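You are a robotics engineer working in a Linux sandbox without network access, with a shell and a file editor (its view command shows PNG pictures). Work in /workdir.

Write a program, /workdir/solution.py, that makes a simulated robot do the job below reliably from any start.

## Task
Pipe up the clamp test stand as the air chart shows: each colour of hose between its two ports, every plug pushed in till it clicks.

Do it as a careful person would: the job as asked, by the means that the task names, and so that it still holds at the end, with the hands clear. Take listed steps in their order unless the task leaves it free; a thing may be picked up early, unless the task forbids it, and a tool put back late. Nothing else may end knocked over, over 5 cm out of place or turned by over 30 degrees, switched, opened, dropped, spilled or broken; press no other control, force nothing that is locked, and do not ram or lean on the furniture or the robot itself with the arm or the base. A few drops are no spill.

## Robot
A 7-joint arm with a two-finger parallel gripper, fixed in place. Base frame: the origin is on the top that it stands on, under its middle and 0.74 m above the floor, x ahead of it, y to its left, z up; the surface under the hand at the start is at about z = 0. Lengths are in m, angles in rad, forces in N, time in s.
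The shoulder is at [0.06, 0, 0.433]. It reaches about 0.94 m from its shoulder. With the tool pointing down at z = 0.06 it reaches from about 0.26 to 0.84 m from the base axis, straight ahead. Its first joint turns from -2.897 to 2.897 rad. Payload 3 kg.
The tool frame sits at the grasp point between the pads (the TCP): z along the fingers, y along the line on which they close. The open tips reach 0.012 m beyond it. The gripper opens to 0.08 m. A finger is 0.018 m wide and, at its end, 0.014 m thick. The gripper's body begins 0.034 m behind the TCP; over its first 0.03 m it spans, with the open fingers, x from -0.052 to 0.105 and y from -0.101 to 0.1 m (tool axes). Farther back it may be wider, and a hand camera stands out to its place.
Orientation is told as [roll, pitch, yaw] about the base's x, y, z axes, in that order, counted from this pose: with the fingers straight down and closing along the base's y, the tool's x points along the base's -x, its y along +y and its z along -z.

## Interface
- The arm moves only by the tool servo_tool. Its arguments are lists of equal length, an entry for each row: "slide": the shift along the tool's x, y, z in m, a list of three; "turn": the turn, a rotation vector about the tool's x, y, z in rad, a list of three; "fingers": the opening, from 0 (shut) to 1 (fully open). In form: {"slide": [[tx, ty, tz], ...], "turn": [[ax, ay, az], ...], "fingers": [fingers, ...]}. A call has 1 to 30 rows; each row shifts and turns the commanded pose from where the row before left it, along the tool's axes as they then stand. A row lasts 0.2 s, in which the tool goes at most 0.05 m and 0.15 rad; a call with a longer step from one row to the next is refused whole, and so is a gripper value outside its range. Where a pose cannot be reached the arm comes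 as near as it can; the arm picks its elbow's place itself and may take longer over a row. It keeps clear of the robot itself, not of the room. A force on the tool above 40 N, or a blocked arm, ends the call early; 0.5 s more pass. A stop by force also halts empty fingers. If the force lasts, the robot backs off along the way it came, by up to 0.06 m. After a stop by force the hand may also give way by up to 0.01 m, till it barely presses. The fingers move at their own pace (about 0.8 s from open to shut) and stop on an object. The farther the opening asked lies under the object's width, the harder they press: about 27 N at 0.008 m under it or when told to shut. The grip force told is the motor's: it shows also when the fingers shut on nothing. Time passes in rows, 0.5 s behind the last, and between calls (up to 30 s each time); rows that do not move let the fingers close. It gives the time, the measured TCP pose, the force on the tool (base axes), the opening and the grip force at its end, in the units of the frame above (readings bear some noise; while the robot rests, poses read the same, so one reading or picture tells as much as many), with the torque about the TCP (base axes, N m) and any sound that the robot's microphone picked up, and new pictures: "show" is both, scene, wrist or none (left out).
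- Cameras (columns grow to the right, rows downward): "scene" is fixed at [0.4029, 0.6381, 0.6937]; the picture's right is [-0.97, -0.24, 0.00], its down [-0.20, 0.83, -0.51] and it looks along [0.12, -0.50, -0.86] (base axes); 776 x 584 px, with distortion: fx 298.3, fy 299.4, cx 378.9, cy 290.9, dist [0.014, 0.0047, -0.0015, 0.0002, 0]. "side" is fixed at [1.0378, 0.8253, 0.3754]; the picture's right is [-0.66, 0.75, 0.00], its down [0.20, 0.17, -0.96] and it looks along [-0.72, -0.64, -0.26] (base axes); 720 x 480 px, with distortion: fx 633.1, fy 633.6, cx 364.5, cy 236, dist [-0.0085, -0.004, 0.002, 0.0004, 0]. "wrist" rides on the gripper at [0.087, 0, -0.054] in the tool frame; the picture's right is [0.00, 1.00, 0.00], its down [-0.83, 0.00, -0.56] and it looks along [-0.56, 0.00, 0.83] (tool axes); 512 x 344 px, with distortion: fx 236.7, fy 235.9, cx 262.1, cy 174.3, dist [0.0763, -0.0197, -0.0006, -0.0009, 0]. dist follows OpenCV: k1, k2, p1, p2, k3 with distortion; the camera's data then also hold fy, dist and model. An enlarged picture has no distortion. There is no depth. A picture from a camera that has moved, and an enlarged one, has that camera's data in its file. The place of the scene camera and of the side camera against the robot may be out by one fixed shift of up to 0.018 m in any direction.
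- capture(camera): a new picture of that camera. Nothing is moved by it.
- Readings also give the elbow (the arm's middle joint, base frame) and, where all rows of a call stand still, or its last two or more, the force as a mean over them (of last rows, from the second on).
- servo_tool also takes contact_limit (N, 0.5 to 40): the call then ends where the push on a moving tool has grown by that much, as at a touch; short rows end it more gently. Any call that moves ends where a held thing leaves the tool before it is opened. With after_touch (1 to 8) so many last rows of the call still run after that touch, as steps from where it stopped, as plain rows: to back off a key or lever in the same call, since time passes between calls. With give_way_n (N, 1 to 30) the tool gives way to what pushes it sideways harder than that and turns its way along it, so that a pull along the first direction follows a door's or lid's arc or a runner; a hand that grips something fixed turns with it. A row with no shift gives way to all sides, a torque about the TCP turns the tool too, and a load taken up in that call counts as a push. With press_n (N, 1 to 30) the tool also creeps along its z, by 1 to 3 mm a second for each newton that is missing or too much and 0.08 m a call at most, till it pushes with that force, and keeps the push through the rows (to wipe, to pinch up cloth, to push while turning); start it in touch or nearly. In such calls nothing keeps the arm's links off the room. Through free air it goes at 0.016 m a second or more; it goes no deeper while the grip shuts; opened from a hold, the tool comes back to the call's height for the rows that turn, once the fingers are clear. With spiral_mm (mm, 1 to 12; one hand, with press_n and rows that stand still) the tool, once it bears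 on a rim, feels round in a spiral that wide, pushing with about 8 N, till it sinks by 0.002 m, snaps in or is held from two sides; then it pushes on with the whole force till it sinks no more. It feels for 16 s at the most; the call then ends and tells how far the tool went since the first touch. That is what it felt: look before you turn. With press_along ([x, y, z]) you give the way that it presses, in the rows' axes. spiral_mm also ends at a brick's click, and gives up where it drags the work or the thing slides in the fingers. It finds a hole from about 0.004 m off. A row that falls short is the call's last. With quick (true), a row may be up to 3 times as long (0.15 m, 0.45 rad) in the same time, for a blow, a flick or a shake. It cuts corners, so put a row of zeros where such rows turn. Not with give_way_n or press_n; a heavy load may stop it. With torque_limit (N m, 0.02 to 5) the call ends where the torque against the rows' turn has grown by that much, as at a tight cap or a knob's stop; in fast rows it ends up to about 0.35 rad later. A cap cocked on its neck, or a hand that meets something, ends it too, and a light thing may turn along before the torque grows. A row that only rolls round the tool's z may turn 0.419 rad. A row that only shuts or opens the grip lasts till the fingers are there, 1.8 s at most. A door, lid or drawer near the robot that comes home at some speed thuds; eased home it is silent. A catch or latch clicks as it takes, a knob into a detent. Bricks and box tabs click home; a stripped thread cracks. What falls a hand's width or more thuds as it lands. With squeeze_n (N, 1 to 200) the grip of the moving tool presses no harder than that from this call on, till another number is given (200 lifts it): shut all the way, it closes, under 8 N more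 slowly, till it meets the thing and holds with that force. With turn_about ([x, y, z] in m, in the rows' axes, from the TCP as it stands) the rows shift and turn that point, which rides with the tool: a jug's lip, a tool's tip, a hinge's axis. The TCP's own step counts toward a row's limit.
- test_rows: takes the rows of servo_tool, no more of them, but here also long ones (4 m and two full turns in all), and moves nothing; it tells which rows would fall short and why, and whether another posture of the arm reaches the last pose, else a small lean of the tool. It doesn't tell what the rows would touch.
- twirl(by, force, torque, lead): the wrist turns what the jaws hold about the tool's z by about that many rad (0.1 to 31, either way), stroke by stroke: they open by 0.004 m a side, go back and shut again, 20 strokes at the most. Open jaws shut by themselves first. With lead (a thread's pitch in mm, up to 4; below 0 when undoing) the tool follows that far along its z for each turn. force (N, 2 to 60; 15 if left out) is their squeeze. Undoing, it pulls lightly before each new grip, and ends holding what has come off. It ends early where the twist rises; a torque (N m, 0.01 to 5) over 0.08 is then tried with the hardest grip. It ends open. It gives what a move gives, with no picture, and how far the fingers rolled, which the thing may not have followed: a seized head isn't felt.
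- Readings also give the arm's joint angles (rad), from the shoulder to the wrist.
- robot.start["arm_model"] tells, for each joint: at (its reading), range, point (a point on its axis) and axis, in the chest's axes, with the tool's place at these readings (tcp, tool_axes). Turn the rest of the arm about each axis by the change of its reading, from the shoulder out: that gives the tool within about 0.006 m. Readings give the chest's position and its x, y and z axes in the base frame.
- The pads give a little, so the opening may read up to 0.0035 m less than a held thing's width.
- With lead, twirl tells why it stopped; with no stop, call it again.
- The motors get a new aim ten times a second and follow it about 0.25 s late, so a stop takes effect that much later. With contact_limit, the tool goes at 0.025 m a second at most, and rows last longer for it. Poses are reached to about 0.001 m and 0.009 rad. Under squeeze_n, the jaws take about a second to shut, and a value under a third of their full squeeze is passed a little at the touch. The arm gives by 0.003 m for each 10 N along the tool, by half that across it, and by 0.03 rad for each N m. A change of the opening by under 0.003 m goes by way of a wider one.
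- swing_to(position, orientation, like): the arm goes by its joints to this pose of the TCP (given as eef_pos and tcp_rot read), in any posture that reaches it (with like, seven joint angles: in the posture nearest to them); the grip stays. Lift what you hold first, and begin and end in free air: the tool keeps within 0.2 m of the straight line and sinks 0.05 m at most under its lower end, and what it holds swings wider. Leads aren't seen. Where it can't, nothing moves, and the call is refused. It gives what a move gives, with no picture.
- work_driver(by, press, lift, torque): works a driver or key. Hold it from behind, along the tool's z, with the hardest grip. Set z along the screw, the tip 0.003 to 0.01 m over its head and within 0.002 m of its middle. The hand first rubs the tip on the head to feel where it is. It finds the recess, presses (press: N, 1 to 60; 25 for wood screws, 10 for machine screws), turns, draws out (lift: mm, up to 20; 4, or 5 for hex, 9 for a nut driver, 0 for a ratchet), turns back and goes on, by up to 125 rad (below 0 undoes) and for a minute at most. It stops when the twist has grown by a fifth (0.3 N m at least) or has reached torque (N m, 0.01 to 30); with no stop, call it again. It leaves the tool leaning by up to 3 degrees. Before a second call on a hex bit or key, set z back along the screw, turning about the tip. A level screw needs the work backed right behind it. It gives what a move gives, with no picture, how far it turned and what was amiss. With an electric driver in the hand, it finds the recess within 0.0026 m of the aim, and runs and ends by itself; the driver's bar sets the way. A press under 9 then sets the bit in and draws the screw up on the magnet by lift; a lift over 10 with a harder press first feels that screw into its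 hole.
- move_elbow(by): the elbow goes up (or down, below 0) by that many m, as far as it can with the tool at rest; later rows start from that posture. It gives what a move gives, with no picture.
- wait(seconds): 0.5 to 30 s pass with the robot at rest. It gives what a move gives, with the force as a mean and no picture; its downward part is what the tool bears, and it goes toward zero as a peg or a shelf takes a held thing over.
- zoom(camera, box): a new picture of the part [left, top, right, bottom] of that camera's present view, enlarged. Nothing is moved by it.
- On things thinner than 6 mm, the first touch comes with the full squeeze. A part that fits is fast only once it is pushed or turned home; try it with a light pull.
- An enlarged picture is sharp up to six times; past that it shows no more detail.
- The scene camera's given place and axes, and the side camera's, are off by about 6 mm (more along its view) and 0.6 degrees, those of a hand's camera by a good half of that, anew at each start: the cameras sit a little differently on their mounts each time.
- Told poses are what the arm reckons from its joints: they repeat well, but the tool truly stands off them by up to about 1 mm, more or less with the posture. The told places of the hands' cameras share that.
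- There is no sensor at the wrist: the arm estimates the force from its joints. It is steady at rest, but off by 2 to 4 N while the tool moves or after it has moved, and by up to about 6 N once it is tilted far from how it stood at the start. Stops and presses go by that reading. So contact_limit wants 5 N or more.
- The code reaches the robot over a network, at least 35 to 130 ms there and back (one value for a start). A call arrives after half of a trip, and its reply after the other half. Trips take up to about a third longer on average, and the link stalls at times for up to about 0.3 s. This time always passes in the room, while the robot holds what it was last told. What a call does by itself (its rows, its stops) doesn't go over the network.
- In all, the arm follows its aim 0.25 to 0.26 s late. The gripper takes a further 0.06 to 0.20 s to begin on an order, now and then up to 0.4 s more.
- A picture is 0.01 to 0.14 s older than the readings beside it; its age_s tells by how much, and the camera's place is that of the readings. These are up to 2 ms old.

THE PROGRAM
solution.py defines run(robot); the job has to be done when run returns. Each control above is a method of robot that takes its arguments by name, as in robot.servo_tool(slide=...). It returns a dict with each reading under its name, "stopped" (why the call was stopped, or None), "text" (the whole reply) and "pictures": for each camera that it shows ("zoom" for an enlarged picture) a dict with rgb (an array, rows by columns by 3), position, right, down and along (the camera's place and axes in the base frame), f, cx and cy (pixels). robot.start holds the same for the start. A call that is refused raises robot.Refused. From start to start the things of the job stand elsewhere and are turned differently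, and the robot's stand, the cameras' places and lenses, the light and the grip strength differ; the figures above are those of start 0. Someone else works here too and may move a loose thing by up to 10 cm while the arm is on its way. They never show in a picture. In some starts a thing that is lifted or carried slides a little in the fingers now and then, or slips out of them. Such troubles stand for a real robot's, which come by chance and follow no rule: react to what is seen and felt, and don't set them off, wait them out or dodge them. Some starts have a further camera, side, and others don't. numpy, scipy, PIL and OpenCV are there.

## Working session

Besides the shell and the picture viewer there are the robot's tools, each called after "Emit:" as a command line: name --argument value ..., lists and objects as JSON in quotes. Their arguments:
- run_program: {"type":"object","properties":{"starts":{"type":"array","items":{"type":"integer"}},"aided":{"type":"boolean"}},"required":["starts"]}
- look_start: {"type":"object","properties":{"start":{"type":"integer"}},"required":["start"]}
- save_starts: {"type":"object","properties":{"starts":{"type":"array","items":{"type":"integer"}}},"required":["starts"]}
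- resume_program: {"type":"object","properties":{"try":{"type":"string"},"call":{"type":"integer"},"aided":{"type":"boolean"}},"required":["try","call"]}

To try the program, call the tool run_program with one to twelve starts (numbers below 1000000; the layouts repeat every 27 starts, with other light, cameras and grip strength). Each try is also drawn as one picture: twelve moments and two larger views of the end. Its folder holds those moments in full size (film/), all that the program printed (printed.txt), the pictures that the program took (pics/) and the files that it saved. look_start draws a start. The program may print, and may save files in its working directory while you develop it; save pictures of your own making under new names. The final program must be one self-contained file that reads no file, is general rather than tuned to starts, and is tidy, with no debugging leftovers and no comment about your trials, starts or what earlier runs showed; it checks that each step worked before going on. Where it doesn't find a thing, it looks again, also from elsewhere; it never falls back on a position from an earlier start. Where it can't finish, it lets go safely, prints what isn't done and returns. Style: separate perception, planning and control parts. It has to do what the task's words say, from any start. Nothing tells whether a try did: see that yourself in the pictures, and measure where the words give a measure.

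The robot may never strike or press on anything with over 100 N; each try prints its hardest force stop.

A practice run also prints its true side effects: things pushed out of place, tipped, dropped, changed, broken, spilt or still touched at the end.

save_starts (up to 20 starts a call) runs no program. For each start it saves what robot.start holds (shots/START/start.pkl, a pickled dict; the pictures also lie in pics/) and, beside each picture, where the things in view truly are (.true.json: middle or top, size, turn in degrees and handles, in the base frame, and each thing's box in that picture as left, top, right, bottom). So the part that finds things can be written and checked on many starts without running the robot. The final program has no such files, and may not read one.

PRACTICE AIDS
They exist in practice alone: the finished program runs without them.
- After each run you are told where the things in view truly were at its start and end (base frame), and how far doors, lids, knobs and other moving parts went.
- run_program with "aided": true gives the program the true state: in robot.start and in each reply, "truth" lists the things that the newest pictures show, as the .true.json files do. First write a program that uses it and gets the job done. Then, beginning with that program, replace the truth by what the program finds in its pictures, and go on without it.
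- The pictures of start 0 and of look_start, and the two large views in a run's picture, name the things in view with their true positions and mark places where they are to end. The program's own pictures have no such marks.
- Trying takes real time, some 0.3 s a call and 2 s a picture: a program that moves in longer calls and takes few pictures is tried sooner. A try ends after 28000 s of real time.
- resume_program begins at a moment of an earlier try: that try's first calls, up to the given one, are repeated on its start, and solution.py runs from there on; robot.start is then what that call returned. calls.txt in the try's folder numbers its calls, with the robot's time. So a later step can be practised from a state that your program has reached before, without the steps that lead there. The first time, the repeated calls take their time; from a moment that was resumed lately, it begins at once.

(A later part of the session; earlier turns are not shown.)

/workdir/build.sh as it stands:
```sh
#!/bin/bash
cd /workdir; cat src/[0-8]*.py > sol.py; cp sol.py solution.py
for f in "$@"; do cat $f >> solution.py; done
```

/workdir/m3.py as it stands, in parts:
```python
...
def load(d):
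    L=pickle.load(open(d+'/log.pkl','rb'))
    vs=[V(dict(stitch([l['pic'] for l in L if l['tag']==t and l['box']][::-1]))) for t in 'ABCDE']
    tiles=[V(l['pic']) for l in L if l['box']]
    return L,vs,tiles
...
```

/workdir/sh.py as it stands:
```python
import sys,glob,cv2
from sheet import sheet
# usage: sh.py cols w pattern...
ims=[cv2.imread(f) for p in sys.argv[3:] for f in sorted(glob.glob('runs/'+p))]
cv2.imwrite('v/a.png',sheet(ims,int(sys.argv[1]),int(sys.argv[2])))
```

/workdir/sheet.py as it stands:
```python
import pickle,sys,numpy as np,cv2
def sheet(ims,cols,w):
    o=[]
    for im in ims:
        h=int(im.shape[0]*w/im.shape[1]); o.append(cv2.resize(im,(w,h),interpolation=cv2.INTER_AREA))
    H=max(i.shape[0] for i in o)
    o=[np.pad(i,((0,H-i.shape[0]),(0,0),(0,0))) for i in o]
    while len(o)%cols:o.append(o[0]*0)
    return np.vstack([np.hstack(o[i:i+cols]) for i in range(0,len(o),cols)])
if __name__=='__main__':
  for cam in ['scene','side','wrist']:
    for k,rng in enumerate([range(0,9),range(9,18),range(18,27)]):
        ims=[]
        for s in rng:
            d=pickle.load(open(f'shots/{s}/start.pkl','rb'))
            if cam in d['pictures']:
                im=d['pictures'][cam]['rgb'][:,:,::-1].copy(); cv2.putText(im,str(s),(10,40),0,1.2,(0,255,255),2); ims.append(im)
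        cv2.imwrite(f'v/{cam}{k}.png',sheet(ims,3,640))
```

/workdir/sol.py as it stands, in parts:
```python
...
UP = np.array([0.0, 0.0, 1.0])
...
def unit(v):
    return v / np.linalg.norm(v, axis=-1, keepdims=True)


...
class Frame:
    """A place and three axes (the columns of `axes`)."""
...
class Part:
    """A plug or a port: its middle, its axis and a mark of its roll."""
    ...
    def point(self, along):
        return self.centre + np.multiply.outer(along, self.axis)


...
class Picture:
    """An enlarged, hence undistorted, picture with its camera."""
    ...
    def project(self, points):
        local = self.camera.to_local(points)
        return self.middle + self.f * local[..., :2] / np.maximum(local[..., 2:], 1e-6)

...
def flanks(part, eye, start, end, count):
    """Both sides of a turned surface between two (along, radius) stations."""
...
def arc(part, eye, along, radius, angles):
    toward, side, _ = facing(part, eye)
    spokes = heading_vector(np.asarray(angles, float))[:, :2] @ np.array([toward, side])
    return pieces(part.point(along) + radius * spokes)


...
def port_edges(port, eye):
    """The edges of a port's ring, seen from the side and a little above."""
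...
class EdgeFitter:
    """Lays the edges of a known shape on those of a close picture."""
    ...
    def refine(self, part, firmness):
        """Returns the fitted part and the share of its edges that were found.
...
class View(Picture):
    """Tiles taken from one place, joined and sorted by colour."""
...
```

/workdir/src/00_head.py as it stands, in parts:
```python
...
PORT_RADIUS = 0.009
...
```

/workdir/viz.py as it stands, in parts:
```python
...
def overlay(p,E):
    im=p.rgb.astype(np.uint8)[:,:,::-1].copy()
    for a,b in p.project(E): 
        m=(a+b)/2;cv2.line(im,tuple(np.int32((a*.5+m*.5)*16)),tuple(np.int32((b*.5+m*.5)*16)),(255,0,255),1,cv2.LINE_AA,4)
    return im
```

View /workdir/v/a.png

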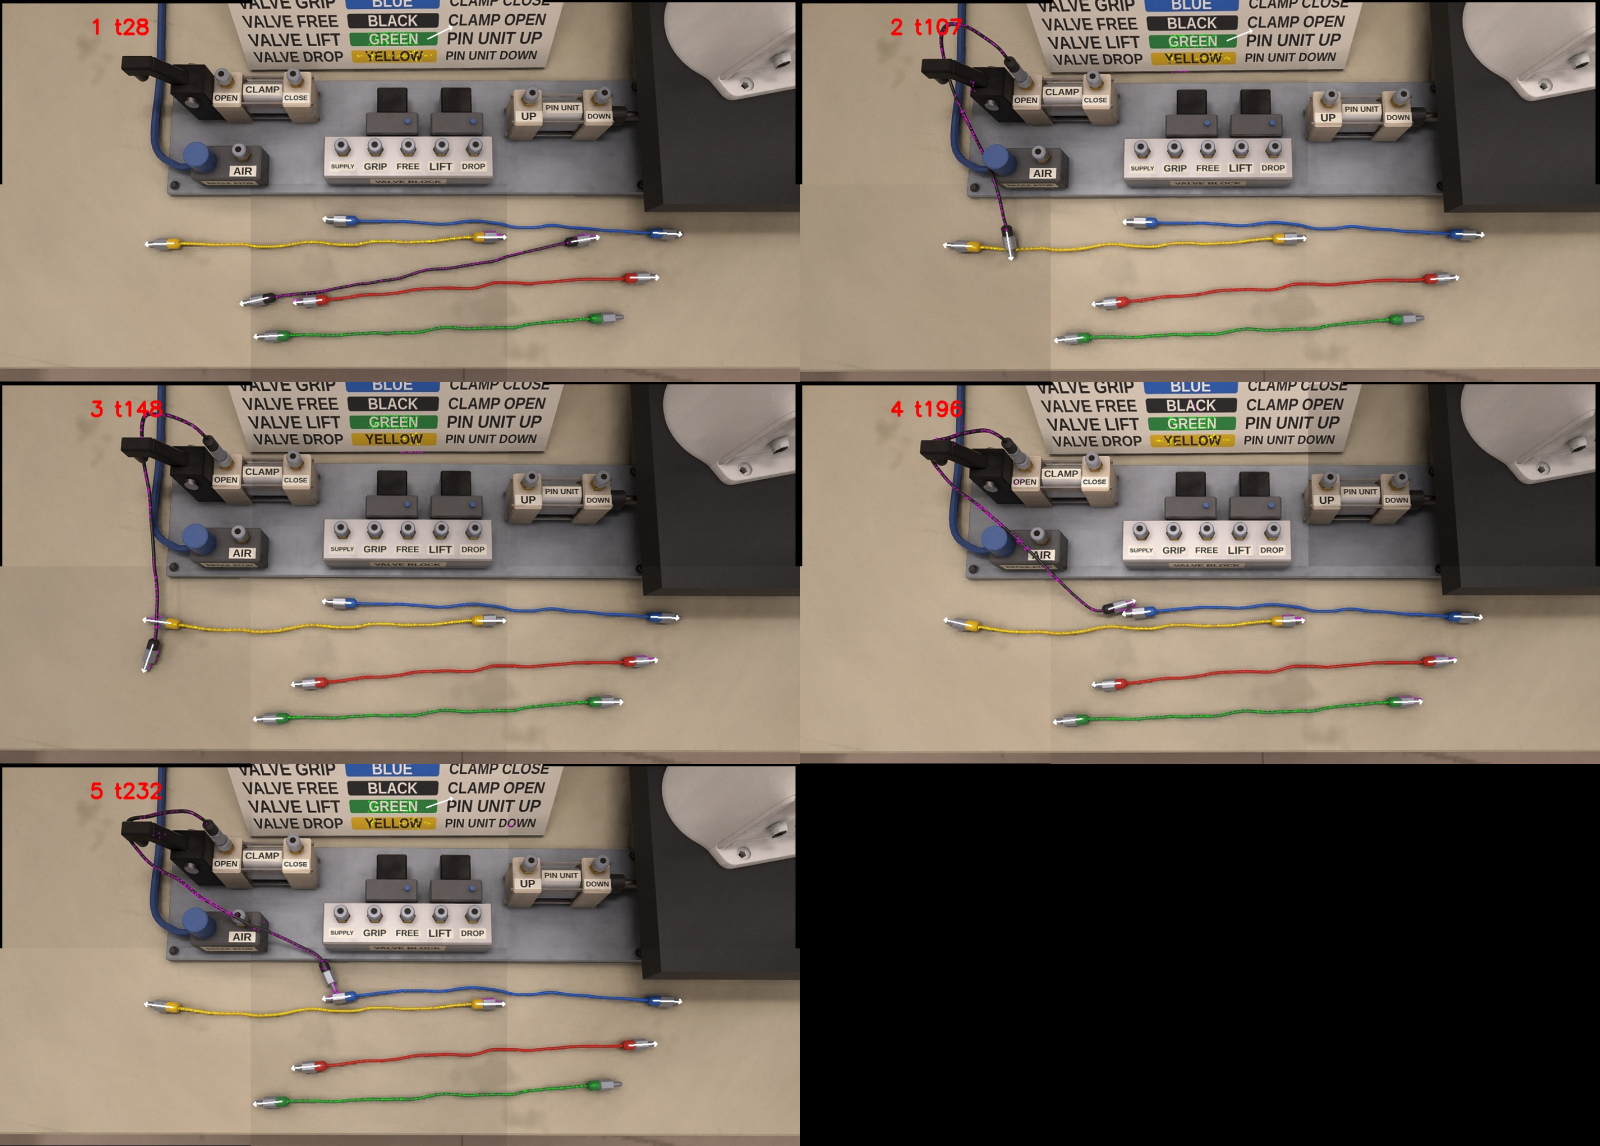

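```bash
cd /workdir && grep -E " c(37[0-4]|42[0-4]) +(swing|servo)" runs/008_start26/log.txt | cut -c1-200; sed -n '372,375p' runs/008_start26/calls.txt | cut -c1-300; grep -v "swing\|servo\|survey" runs/008_start26/log.txt | cut -c1-170 | sed -n '121,175p' | grep -v "> \|landing"; python sh.py 4 480 '008_start26/f00[346].jpg' '008_start26/f012.jpg' '008_start26/f02[0468].jpg'
```

```text
 335.9 c371     swing [0.2665, 0.327, 0.1242] h94 l36 F [-0.9, 1.2, -1.6] w 0.0147 24.0 
 337.5 c372     swing [0.2839, 0.3075, 0.1626] h106 l24 F [-1.0, 0.5, -1.7] w 0.0147 23.5 
 340.3 c373     swing [0.3195, 0.2668, 0.2398] h131 l0 F [0.1, 1.7, -1.3] w 0.0147 23.5 
 386.0 c421     swing [0.2956, 0.2811, 0.2403] h135 l0 F [-0.8, 0.0, 0.3] w 0.015 23.9 
 386.8 c422     servo [0.2955, 0.2812, 0.2401] h135 l0 F [-0.2, -0.1, 0.4] w 0.015 24.0 
 390.3 c423     swing [0.2956, 0.2814, 0.1599] h135 l0 F [-0.1, 0.5, 1.2] w 0.015 24.2 
 396.6 c424     swing [0.256, 0.3675, 0.1597] h67 l0 F [-0.4, -0.8, -2.1] w 0.015 24.1 
372 337.5 s swing_to
373 340.3 s swing_to
374 341.1 s servo_tool
375 344.6 s swing_to
 551.2 c574 fit 28 port_edges q0.57 Part([0.3281 0.116  0.0712] [0. 0. 1.]) moved [ 2.1695 -0.6412  0.677 ] tool [21.8  1.2 37. ] ang -135.7 -0.0
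 586.9 c613 fit 29 plug_edges q0.62 Part([0.2676 0.4007 0.0058] [-0.392  0.919  0.034]) moved [ 2.9463 -1.0672 -1.1824] tool [-31.4   2.1  39.5] ang 46.9 3.9
 593.1 c618 fit 30 plug_edges q0.76 Part([0.2691 0.4008 0.0759] [-0.394  0.918  0.04 ]) moved [1.5653 0.132  0.0633] tool [-1.9  1.5 12.5] ang 45.4 -0.1
 606.1 c624 fit 31 plug_edges q0.73 Part([0.4376 0.1786 0.091 ] [ 0.02  -0.002 -1.   ]) moved [ 0.4319  1.2592 -0.9859] tool [-0.4  0.8 12.3] ang 46.2 0.8
 606.1 c624 fit 32 port_edges q0.54 Part([0.4383 0.1763 0.0589] [-0.  0.  1.]) moved [ 1.1894 -0.9957  0.3625] tool [21.9  3.  35.5] ang -134.6 -0.0
 641.5 c662 !! take_hose the fingers missed the hose
 710.6 c738 fit 33 plug_edges q0.64 Part([0.1832 0.3011 0.005 ] [ 0.61  -0.792  0.008]) moved [ 2.8748 -1.5787 -1.9967] tool [-28.3  -1.4  43.8] ang 45.5 -1.6
 717.2 c743 fit 34 plug_edges q0.69 Part([0.1827 0.3002 0.0779] [ 0.6   -0.799  0.041]) moved [-0.5671 -0.9169  2.8902] tool [ 0.3  1.  11.6] ang 46.9 0.7
 741.9 c758 fit 35 plug_edges q0.66 Part([0.7106 0.0908 0.1029] [-0.009  0.012 -1.   ]) moved [-0.3177  0.1388 -1.0842] tool [ 1.3  1.  12.1] ang 47.7 0.4
 741.9 c758 fit 36 port_edges q0.50 Part([0.7123 0.0927 0.0712] [-0.  0.  1.]) moved [1.4413 2.0165 0.6697] tool [24.   3.5 34.3] ang -133.1 0.0
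```

View /workdir/v/a.png

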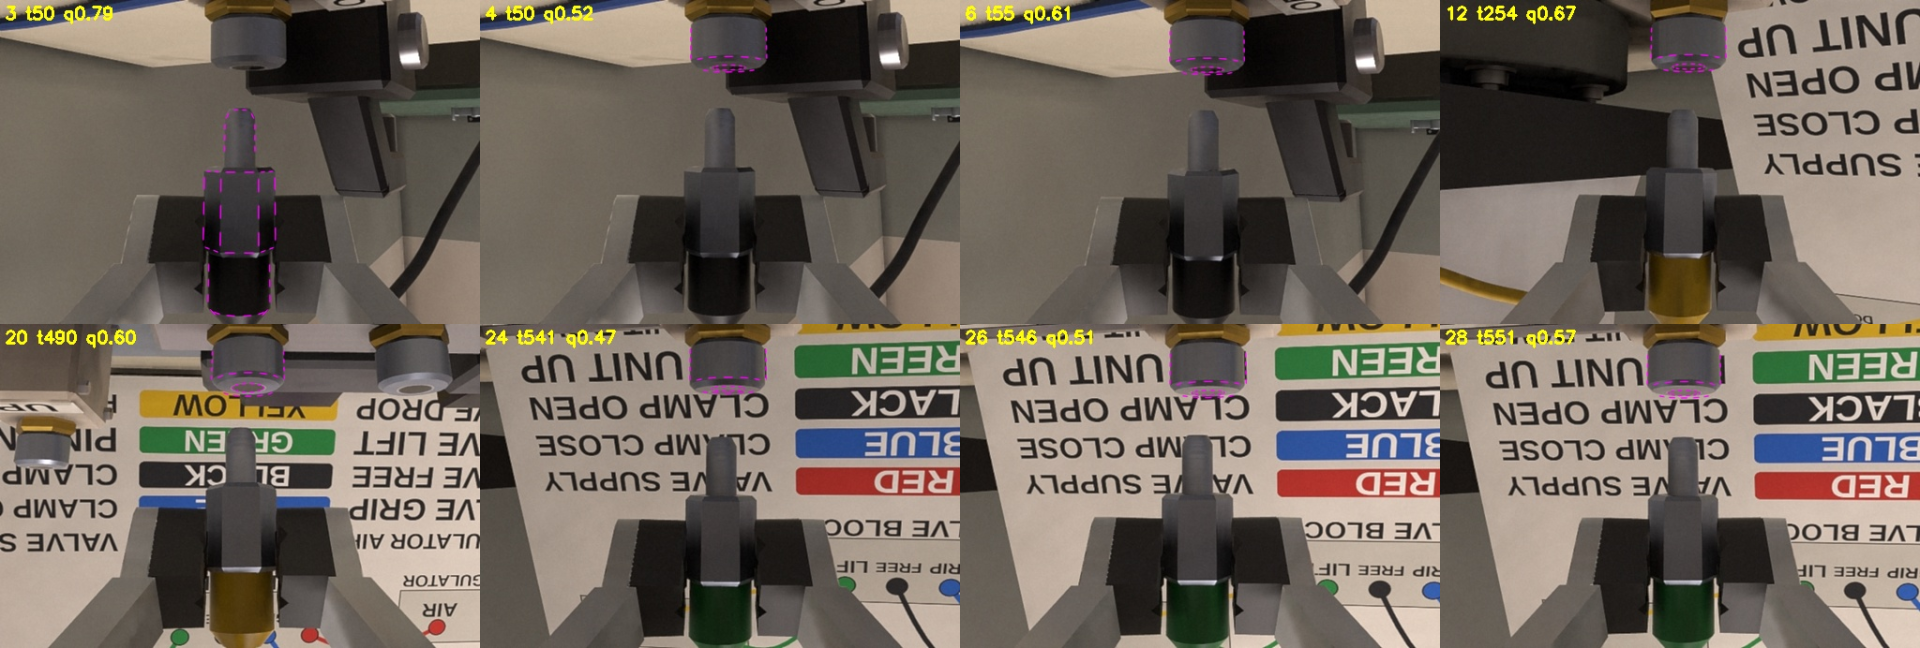

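```bash
cd /workdir && python -c "
import pickle,json,glob
s=pickle.load(open('shots/26/start.pkl','rb'));print(s['arm_model']);print(s.keys())
t=json.load(open(glob.glob('shots/26/pics/*scene*.true.json')[0]));print(str(t)[:900])
"; cat k2.py; cat viz.py | head -30; nproc; free -g | head -2
```

```text
{'at': [0.15638, -0.05986, 0.03211, 2.34171, 0.00349, 0.86167, 0.18762], 'range': [[-2.86234, 2.86234], [-1.72788, 1.72788], [-2.86234, 2.86234], [0.10472, 3.03687], [-2.86234, 2.86234], [-0.57596, 3.12414], [-3.64774, 2.07694]], 'point': [[0.06, 0.0, 0.0], [0.06, 0.0, 0.0], [0.0413, -0.0029, 0.3155], [0.1222, 0.0125, 0.3204], [0.461, 0.0767, 0.1323], [0.461, 0.0767, 0.1323], [0.5472, 0.093, 0.0252]], 'axis': [[0.0, 0.0, 1.0], [-0.1557, 0.9878, 0.0], [-0.0592, -0.0093, 0.9982], [-0.1872, 0.9823, -0.0019], [0.7446, 0.1406, -0.6526], [-0.185, 0.9827, 0.0007], [-0.002, 0.0003, -1.0]], 'slides': [False, False, False, False, False, False, False], 'tcp': [0.547, 0.093, -0.0748], 'tool_axes': [[-1.0, 0.0015, 0.002], [0.0015, 1.0, 0.0003], [-0.002, 0.0003, -1.0]]}
dict_keys(['stopped', 'text', 'time_s', 'eef_pos', 'tcp_rot', 'ft_force', 'wrist_torque', 'grip_width', 'finger_force', 'joint angles', 'elbow', 'chest position', 'chest axes', 'pictures', 'arm_model'])
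{'time_s': 0.0, 'things': [{'name': 'green air hose', 'centre': [0.486, 0.392, 0.004], 'corners': [[0.287, 0.408, 0.007], [0.287, 0.408, 0.007], [0.683, 0.367, 0.007], [0.683, 0.367, 0.007]], 'top_z': 0.007, 'box': [305, 394, 526, 509]}, {'name': 'green air plug', 'centre': [0.704, 0.368, 0.007], 'size': [0.014, 0.016, 0.045], 'yaw': -88.0, 'tilt': 90, 'foot_top_z': [-0.003, 0.017], 'box': [284, 387, 307, 398]}, {'name': 'green air plug', 'centre': [0.267, 0.41, 0.007], 'size': [0.014, 0.016, 0.045], 'yaw': -95.0, 'tilt': 90, 'foot_top_z': [-0.003, 0.017], 'box': [524, 503, 560, 526]}, {'name': 'black air hose', 'centre': [0.502, 0.378, 0.004], 'corners': [[0.698, 0.409, 0.007], [0.305, 0.345, 0.007], [0.305, 0.345, 0.007], [0.698, 0.409, 0.007]], 'top_z': 0.007, 'box': [285, 410, 515, 461]}, {'name': 'black air plug', 'centre': [0.718, 0.41, 0.007], 'size': [0.014, 0.016, 0.045], 'yaw':
from sol import *
import pickle,time
np.set_printoptions(precision=2,suppress=True,linewidth=220)
K=Kinematics(pickle.load(open('shots/24/start.pkl','rb')))
H=np.array([0,30,60,75,90,120,150,180,225,270,315,340,360,380,405,420,435,450,480.])
print(' '*26,' '.join('%6d   '%h for h in H))
for n,p,l in [('air',[.69,.08,.07],-45),('air',[.64,.18,.07],-45),('free',[.43,.128,.07],-45),('drop',[.346,.178,.07],-45),('up',[.277,.017,.08],-45),('down',[.188,.017,.08],-45),('down',[.188,.117,.08],-45),
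   ('far',[.8,.25,.015],45),('far',[.7,.4,.015],45),('mid',[.5,.3,.015],45),('near',[.3,.25,.015],45),('near',[.15,.25,.015],45),('near',[.2,.17,.015],45),('near',[.05,.3,.015],45),('stage',[.35,.25,.2],0),('stage',[.25,.2,.2],0),('high',[.22,.25,.5],0),('high',[.65,.35,.5],0)]:
    t=time.time();q,m=K.solve([Pose(np.array(p),h,l) for h in H]);print('%-26s'%(n+str(p)),' '.join('%4.2f/%+.1f'%(a,b) if a>0 else '    -    ' for a,b in zip(m,q[:,4])))
from sol import *
import pickle,time,glob,sys
from sheet import sheet
np.set_printoptions(precision=3,suppress=True,linewidth=200)
BGR=dict(red=(0,0,255),blue=(255,80,0),black=(255,0,255),green=(0,255,0),yellow=(0,255,255))
def draw(v,H):
    im=(v.rgb[:,:,::-1]*.75).astype(np.uint8).copy()
    for c,h in H.items():
        for p,u in zip(h.points,v.project(h.points)): cv2.circle(im,tuple(np.int32(u)),1 if p[2]<.015 else 3,BGR[c],1)
        for p in h.plugs:
            a,b=v.project(p.point(np.array([-.015,.0225])));cv2.arrowedLine(im,tuple(np.int32(a)),tuple(np.int32(b)),(255,255,255),2)
            cv2.putText(im,'%s%d'%(c[:3],p.centre[2]*1000),tuple(np.int32(b)),0,.6,BGR[c],2)
    return im
def overlay(p,E):
    im=p.rgb.astype(np.uint8)[:,:,::-1].copy()
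    for a,b in p.project(E): 
        m=(a+b)/2;cv2.line(im,tuple(np.int32((a*.5+m*.5)*16)),tuple(np.int32((b*.5+m*.5)*16)),(255,0,255),1,cv2.LINE_AA,4)
    return im
2
               total        used        free      shared  buff/cache   available
Mem:               3           0           3           0           0           3
```

```bash
cd /workdir && ./build.sh && python k2.py; sed -n '1,3p' runs/008_start26/printed.txt | cut -c1-200
```

```text
                                0        30        60        75        90       120       150       180       225       270       315       340       360       380       405       420       435       450       480   
air[0.69, 0.08, 0.07]          -         -         -     0.09/+0.4 0.23/+0.3 0.41/+0.3 0.30/+0.9     -     0.33/+0.4 0.78/+1.0 0.52/+0.5     -         -         -     0.17/-0.7 0.11/-1.0 0.04/-1.2     -         -    
air[0.64, 0.18, 0.07]          -         -         -     0.03/+0.6 0.17/+0.4 0.41/+0.3 0.44/+0.8     -     0.09/-0.3 0.87/+1.2 0.68/+0.6 0.53/+0.3 0.42/+0.1 0.38/-0.2 0.33/-0.6 0.24/-0.8 0.16/-1.0 0.07/-1.2     -    
free[0.43, 0.128, 0.07]        -         -     0.06/+0.9 0.17/+0.8 0.29/+0.8 0.48/+0.9 0.12/+0.7     -         -     0.57/+1.6 0.75/+0.7 0.79/+0.3 0.74/+0.0 0.68/-0.2 0.59/-0.6 0.53/-0.7 0.47/-0.9 0.41/-1.1 0.35/-1.5
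drop[0.346, 0.178, 0.07]       -         -         -     0.09/+0.9 0.20/+0.9 0.46/+0.9 0.46/+1.6     -         -     0.23/-0.2 0.55/+0.9 0.64/+0.5 0.71/+0.2 0.72/-0.1 0.67/-0.4 0.62/-0.6 0.57/-0.8 0.52/-0.9 0.46/-1.3
up[0.277, 0.017, 0.08]         -     0.01/+1.2 0.20/+1.1 0.29/+1.1 0.23/+1.2 0.33/+2.0     -         -         -     0.22/+1.4 0.31/+0.5 0.36/+0.1 0.38/-0.3 0.39/-0.5 0.37/-0.8 0.33/-0.9 0.29/-1.1 0.25/-1.3 0.17/-1.7
down[0.188, 0.017, 0.08]       -         -     0.10/+1.3 0.14/+1.3 0.09/+2.4 0.28/+2.2     -         -         -         -     0.18/-1.3 0.23/-1.3 0.26/-1.3 0.26/-1.3 0.23/-1.5 0.20/-1.5 0.16/-1.6 0.11/-1.8 0.05/-1.7
down[0.188, 0.117, 0.08]       -         -         -     0.07/+1.3 0.16/+1.3 0.20/+1.4 0.11/+1.6     -         -         -     0.05/+0.4 0.24/-1.2 0.30/-1.2 0.35/-1.2 0.38/-1.3 0.37/-1.3 0.35/-1.4 0.28/-1.5 0.18/-1.2
far[0.8, 0.25, 0.015]          -     0.34/+1.9 0.39/+1.4 0.34/+1.2 0.18/+0.9     -         -         -         -         -     0.28/-1.0 0.40/-1.4 0.25/+0.1 0.26/-0.4 0.08/-1.0     -         -         -         -    
far[0.7, 0.4, 0.015]           -     0.34/+2.4 0.48/+1.8 0.47/+1.5 0.43/+1.3     -         -         -         -         -     0.29/-0.9 0.45/-1.2 0.27/-0.2 0.23/-0.1 0.20/-0.7 0.13/-1.1     -         -         -    
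mid[0.5, 0.3, 0.015]       0.01/+2.9     -     0.35/+2.5 0.72/+2.1 0.86/+1.8 0.81/+1.2 0.72/+0.7 0.62/+0.4 0.57/-0.1 0.69/-0.5 0.81/-1.2 0.84/-1.7 0.05/+0.3     -         -         -         -     0.15/-2.1     -    
near[0.3, 0.25, 0.015]         -         -     0.04/+2.8 0.33/+2.5 0.50/+2.2 0.59/+1.5 0.69/+1.1 0.80/+0.6 0.88/+0.1 0.78/-0.3 0.61/-1.0 0.45/+1.2 0.04/+0.4     -         -         -         -         -     0.15/-2.3
near[0.15, 0.25, 0.015]        -         -     0.11/+2.8 0.12/+2.7 0.26/+2.6 0.37/+2.1 0.45/+1.6 0.52/+1.1 0.61/+0.5 0.60/-0.1 0.52/-0.9 0.47/-1.4 0.43/-1.7     -         -         -         -         -         -    
near[0.2, 0.17, 0.015]         -     0.19/+2.5 0.22/+2.6 0.24/+2.4 0.28/+2.2 0.35/+1.8 0.42/+1.4 0.47/+0.9 0.50/+0.4 0.44/-0.2 0.33/-0.8 0.34/+1.3 0.05/+0.7     -         -         -         -         -         -    
near[0.05, 0.3, 0.015]         -         -     0.00/+2.8 0.03/+2.8     -     0.35/+2.5 0.46/+1.9 0.53/+1.4 0.66/+0.7 0.72/+0.0 0.67/-0.6 0.61/-1.1 0.55/-1.4 0.49/-1.7 0.40/-2.2 0.35/-2.5 0.13/-2.7     -         -    
stage[0.35, 0.25, 0.2]         -         -     0.15/+1.4 0.37/+1.3 0.35/+1.1 0.26/+0.0 0.26/+0.0 0.26/+0.0 0.26/+0.0 0.26/+0.0 0.26/+0.0 0.26/+0.0 0.26/+0.0 0.26/+0.0 0.26/-0.0 0.19/-0.0 0.01/-0.1 0.37/-1.2     -    
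stage[0.25, 0.2, 0.2]          -         -     0.06/+1.4 0.05/+1.4 0.04/+1.3     -         -         -         -         -         -         -         -         -         -         -         -     0.04/-1.2 0.06/-1.4
high[0.22, 0.25, 0.5]          -         -     0.05/+0.9 0.20/+0.8 0.34/+0.7 0.45/+0.5 0.42/+0.2 0.41/+0.0 0.41/-0.0 0.41/-0.0 0.41/-0.1 0.41/-0.1 0.41/-0.1 0.42/-0.2 0.42/-0.2 0.42/-0.3 0.43/-0.4 0.45/-0.5 0.23/-0.7
high[0.65, 0.35, 0.5]          -         -         -     0.10/+0.8 0.22/+0.5 0.55/+0.1 1.04/+0.0 1.20/+0.0 1.20/+0.0 1.20/+0.0 1.20/+0.0 1.20/-0.0 1.05/-0.0 0.72/-0.0 0.36/-0.2 0.22/-0.4 0.11/-0.8     -         -    
With the yellow hose: there is no room to take the plug.
With the black hose: the plug is not where it was seen.
With the black hose: the fingers missed the hose.
```

```bash
cd /workdir && cat > ld.py <<'E'
from sol import *
import pickle,glob,sys,time
np.set_printoptions(precision=2,suppress=True,linewidth=220)
def pic(d,mount):
    d=dict(d);d['rgb']=cv2.imdecode(d['rgb'],1);return Picture(d,mount)
def fit(f):
    d=pickle.load(open(f,'rb'));d['p']=pic(d['pic'],d['mount']);d['part']=Part(**d['part']);d['guess']=Part(**d['guess']);d['aim']=Frame(**d['aim']);return d
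def survey(f):
    d=pickle.load(open(f,'rb'));d['stand']=Frame(**d['stand']);d['views']=[View([pic(t,d['mount']) for t in T],d['cast']) for T in d['tiles']];return d
E
cat > t6.py <<'E'
from ld import *
from viz import overlay,sheet
np.set_printoptions(precision=2)
ims=[]
for f in sorted(glob.glob('runs/008_*/f*.pkl')):
    d=fit(f)
    if d['kind']!='port_edges':continue
    g=d['guess'];p=d['p'];ray=unit(g.centre-p.eye);B=np.array([-g.flat,np.cross(UP,g.flat),UP])
    F=EdgeFitter(p,port_edges);out=[]
    for s in (-.006,-.003,0,.003,.006):
        r,q=F.fit([replace(g,centre=g.centre+ray*s)],.005,(100,100,100,1e4,1e4,1e4));out.append((q,r))
    print(f[9:],' '.join('%s %.2f'%(B@(r.centre-g.centre)*1000,q) for q,r in out))
    r=max(out,key=lambda o:o[0])[1];u=p.project(r.point(-.004)).astype(int);im=overlay(p,port_edges(r,p.eye));ims.append(im[max(u[1]-70,0):u[1]+70,u[0]-90:u[0]+90])
cv2.imwrite('v/a.png',sheet(ims,4,450))
E
python t6.py
```

```text
start0/f004.pkl [-0.41  0.03 -0.38] 0.76 [-0.4   0.03 -0.38] 0.76 [-0.4   0.03 -0.38] 0.76 [-0.39  0.03 -0.38] 0.76 [ 3.75  0.43 -0.77] 0.60
start26/f004.pkl [-4.94 -2.62  1.18] 0.49 [ 0.11 -2.33  0.63] 0.52 [ 0.1  -2.33  0.63] 0.52 [ 0.11 -2.33  0.63] 0.52 [-0.05 -2.33  0.39] 0.63
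start26/f006.pkl [ 0.28 -2.2   1.  ] 0.61 [ 0.29 -2.2   1.  ] 0.61 [ 0.3  -2.2   0.99] 0.61 [ 0.3  -2.2   0.99] 0.61 [ 0.32 -2.2   0.99] 0.61
start26/f012.pkl [-8.77 -4.43  2.02] 0.43 [ 0.59 -2.21  0.5 ] 0.62 [ 0.15 -2.18  0.13] 0.68 [ 0.16 -2.18  0.13] 0.68 [ 0.18 -2.18  0.13] 0.68
start26/f020.pkl [-6.76 -2.07  2.5 ] 0.52 [-0.3  -1.74  0.7 ] 0.60 [-0.27 -1.74  0.69] 0.60 [-0.24 -1.74  0.69] 0.60 [-0.06 -1.74  0.63] 0.60
start26/f024.pkl [-0.81 -2.35  0.39] 0.54 [-0.87 -2.35  0.35] 0.60 [-0.77 -2.35 -0.14] 0.47 [-0.76 -2.35 -0.14] 0.47 [-0.85 -2.35  0.35] 0.60
start26/f026.pkl [-1.94 -2.38  1.04] 0.56 [-1.93 -2.38  1.03] 0.56 [-1.96 -2.38  0.99] 0.54 [-1.93 -2.38  1.03] 0.56 [ 0.51 -2.23  0.24] 0.59
start26/f028.pkl [-5.55 -2.66  1.69] 0.52 [-5.54 -2.66  1.68] 0.53 [ 0.38 -2.25  0.65] 0.57 [ 0.49 -2.22  1.81] 0.58 [ 0.38 -2.25  0.66] 0.57
start26/f032.pkl [-0.54 -1.53  0.38] 0.54 [-0.54 -1.53  0.38] 0.54 [-0.51 -1.53  0.37] 0.54 [-0.5  -1.53  0.37] 0.54 [-0.49 -1.53  0.37] 0.54
start26/f036.pkl [-9.71 -3.04  1.88] 0.51 [ 0.51 -2.46  0.73] 0.51 [ 0.51 -2.46  0.73] 0.51 [ 0.52 -2.46  0.73] 0.51 [ 0.53 -2.46  0.73] 0.51
```

View /workdir/v/a.png

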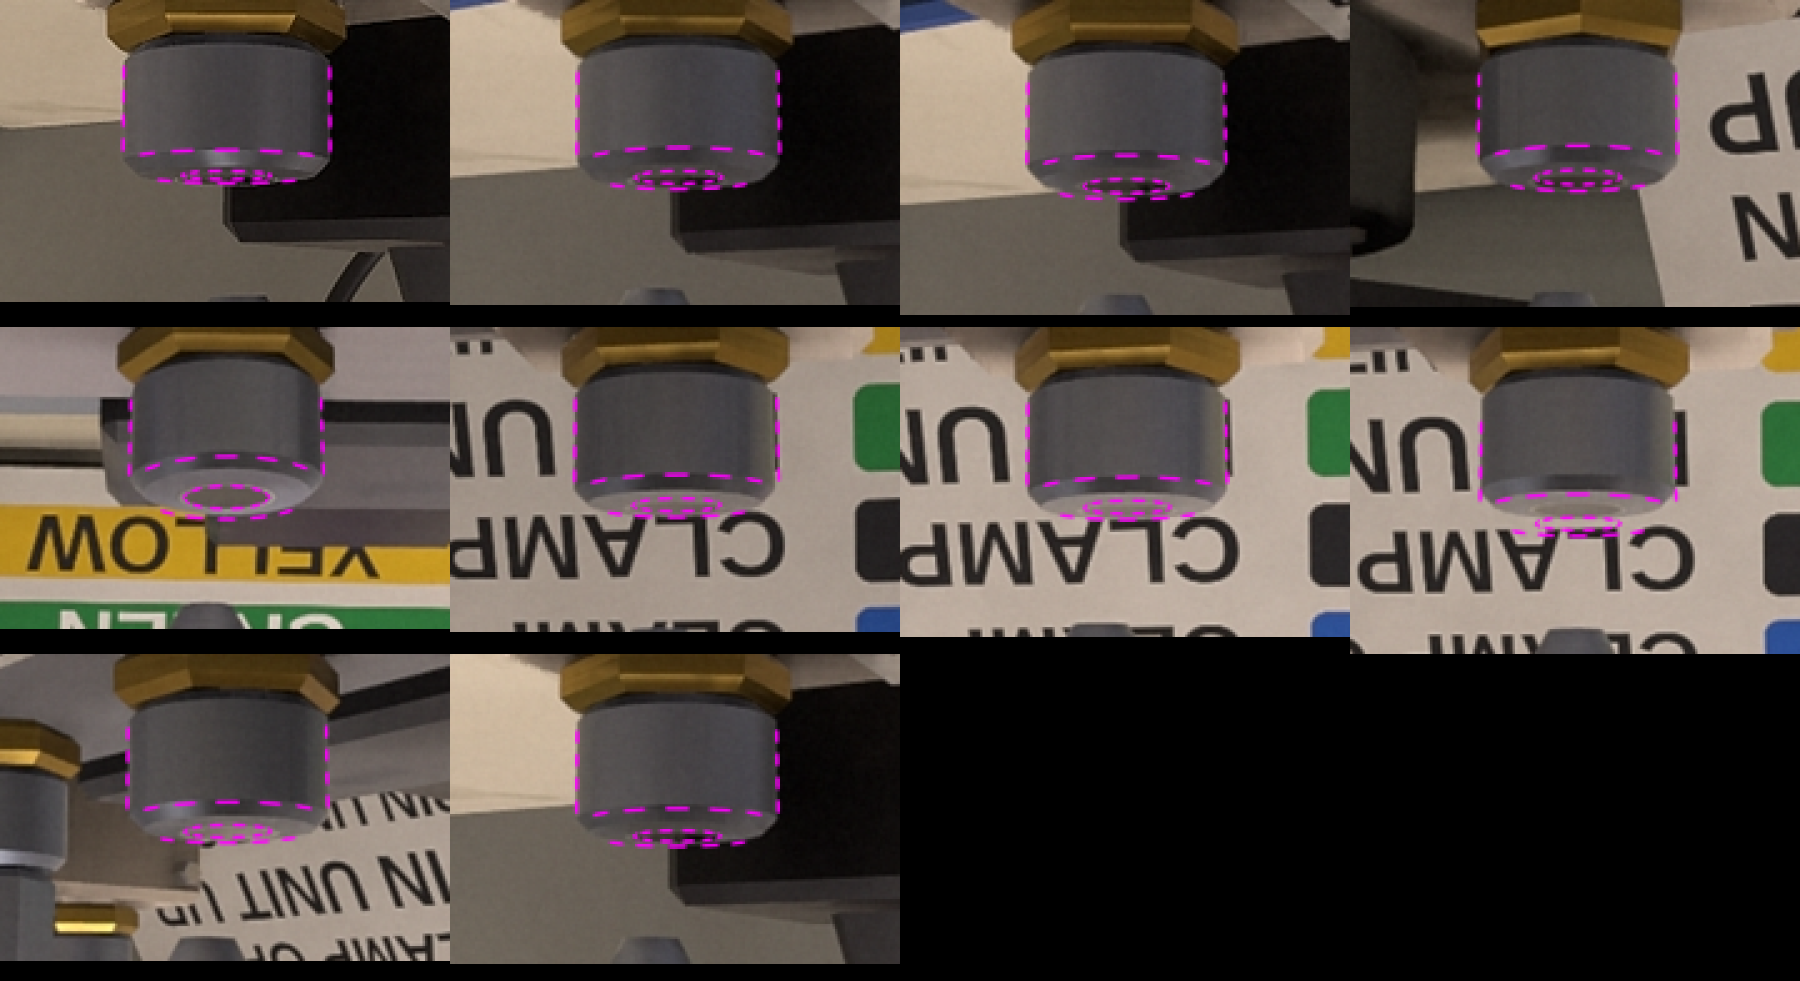

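```bash
cd /workdir && cat > t7.py <<'E'
from ld import *
D=[fit(f) for f in sorted(glob.glob('runs/008_*/f*.pkl'))]
P=[d for d in D if d['kind']=='port_edges']
def mk(rt,zc,rh):
    def e(port,eye):
        return np.concatenate(flanks(port, eye, (-0.0100, PORT_RADIUS), (-0.002, PORT_RADIUS), 4)
        + [arc(port, eye, 0.0, rh, np.linspace(0, 360, 13)), arc(port, eye, 0.0, rt, np.linspace(0, 360, 13)), arc(port, eye, -zc, PORT_RADIUS, np.linspace(-60, 60, 6))])
    return e
R=[]
for rt in (.006,.0064,.0068,.0072,.0076):
  for zc in (.0012,.0015,.0018):
    for rh in (.004,.0043):
        qs=[]
        for d in P:
            F=d.setdefault('F',None) or EdgeFitter(d['p'],None);d['F']=F;F.edges_of=mk(rt,zc,rh)
            qs.append(max(F.refine(replace(d['part'],centre=d['part'].centre+UP*z),(300,300,300,1e4,1e4,1e4))[1] for z in (-.0005,0,.0005)))
        R.append((np.mean(qs),rt,zc,rh))
for r in sorted(R)[-5:]:print(r)
E
python t7.py; grep "fit " runs/008_start0/log.txt | cut -c1-170;  python sh.py 3 640 '008_start26/f00[1235].jpg' '008_start0/f00[23].jpg'
```

```text
(np.float64(0.5915568218404949), 0.006, 0.0018, 0.0043)
(np.float64(0.6031337655119409), 0.0064, 0.0018, 0.004)
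(np.float64(0.6065419515159114), 0.0076, 0.0015, 0.0043)
(np.float64(0.6086472687587272), 0.0072, 0.0015, 0.0043)
(np.float64(0.6159954248631268), 0.006, 0.0018, 0.004)
  39.4 c62 fit 1 plug_edges q0.75 Part([0.6299 0.3194 0.0061] [0.983 0.181 0.017]) moved [-1.3024 -0.8604 -0.8988] tool [-27.8   0.6  42. ] ang 49.9 1.6
  46.3 c67 fit 2 plug_edges q0.76 Part([0.6294 0.3201 0.0768] [0.984 0.177 0.033]) moved [-0.489   0.7479  0.746 ] tool [-0.3 -0.8 12. ] ang 49.9 0.2
  75.6 c84 fit 3 plug_edges q0.75 Part([0.6636 0.0421 0.1032] [-0.035  0.01  -0.999]) moved [ 0.8468  0.894  -0.8187] tool [ 0.1  0.4 12.8] ang 52.0 -0.4
  75.6 c84 fit 4 port_edges q0.76 Part([0.6624 0.0413 0.0701] [ 0. -0.  1.]) moved [-0.2752  0.1124 -0.3916] tool [25.8 -0.9 33.6] ang -130.1 0.0
 160.0 c168 fit 5 plug_edges q0.69 Part([0.7732 0.2831 0.0077] [ 0.341  0.931 -0.133]) moved [-0.8021 -2.1516 -1.2765] tool [-31.5  -0.2  39.6] ang 37.3 5.1
 166.4 c173 fit 6 plug_edges q0.75 Part([0.7726 0.2824 0.0786] [ 0.339  0.928 -0.152]) moved [-0.6278 -0.6933  0.8807] tool [-0.9 -0.4 10.8] ang 43.9 -0.1
 204.2 c212 fit 7 plug_edges q0.63 Part([0.5489 0.2147 0.0103] [-0.93  -0.334 -0.153]) moved [ 1.0017 -0.6209 -0.6708] tool [-29.2  -2.4  44.1] ang 40.0 -13.5
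 211.3 c217 fit 8 plug_edges q0.76 Part([0.5482 0.216  0.0785] [-0.953 -0.195 -0.233]) moved [-0.4372 -0.3037 -1.7946] tool [-3.5 -0.2 15.6] ang 40.3 -3.7
```

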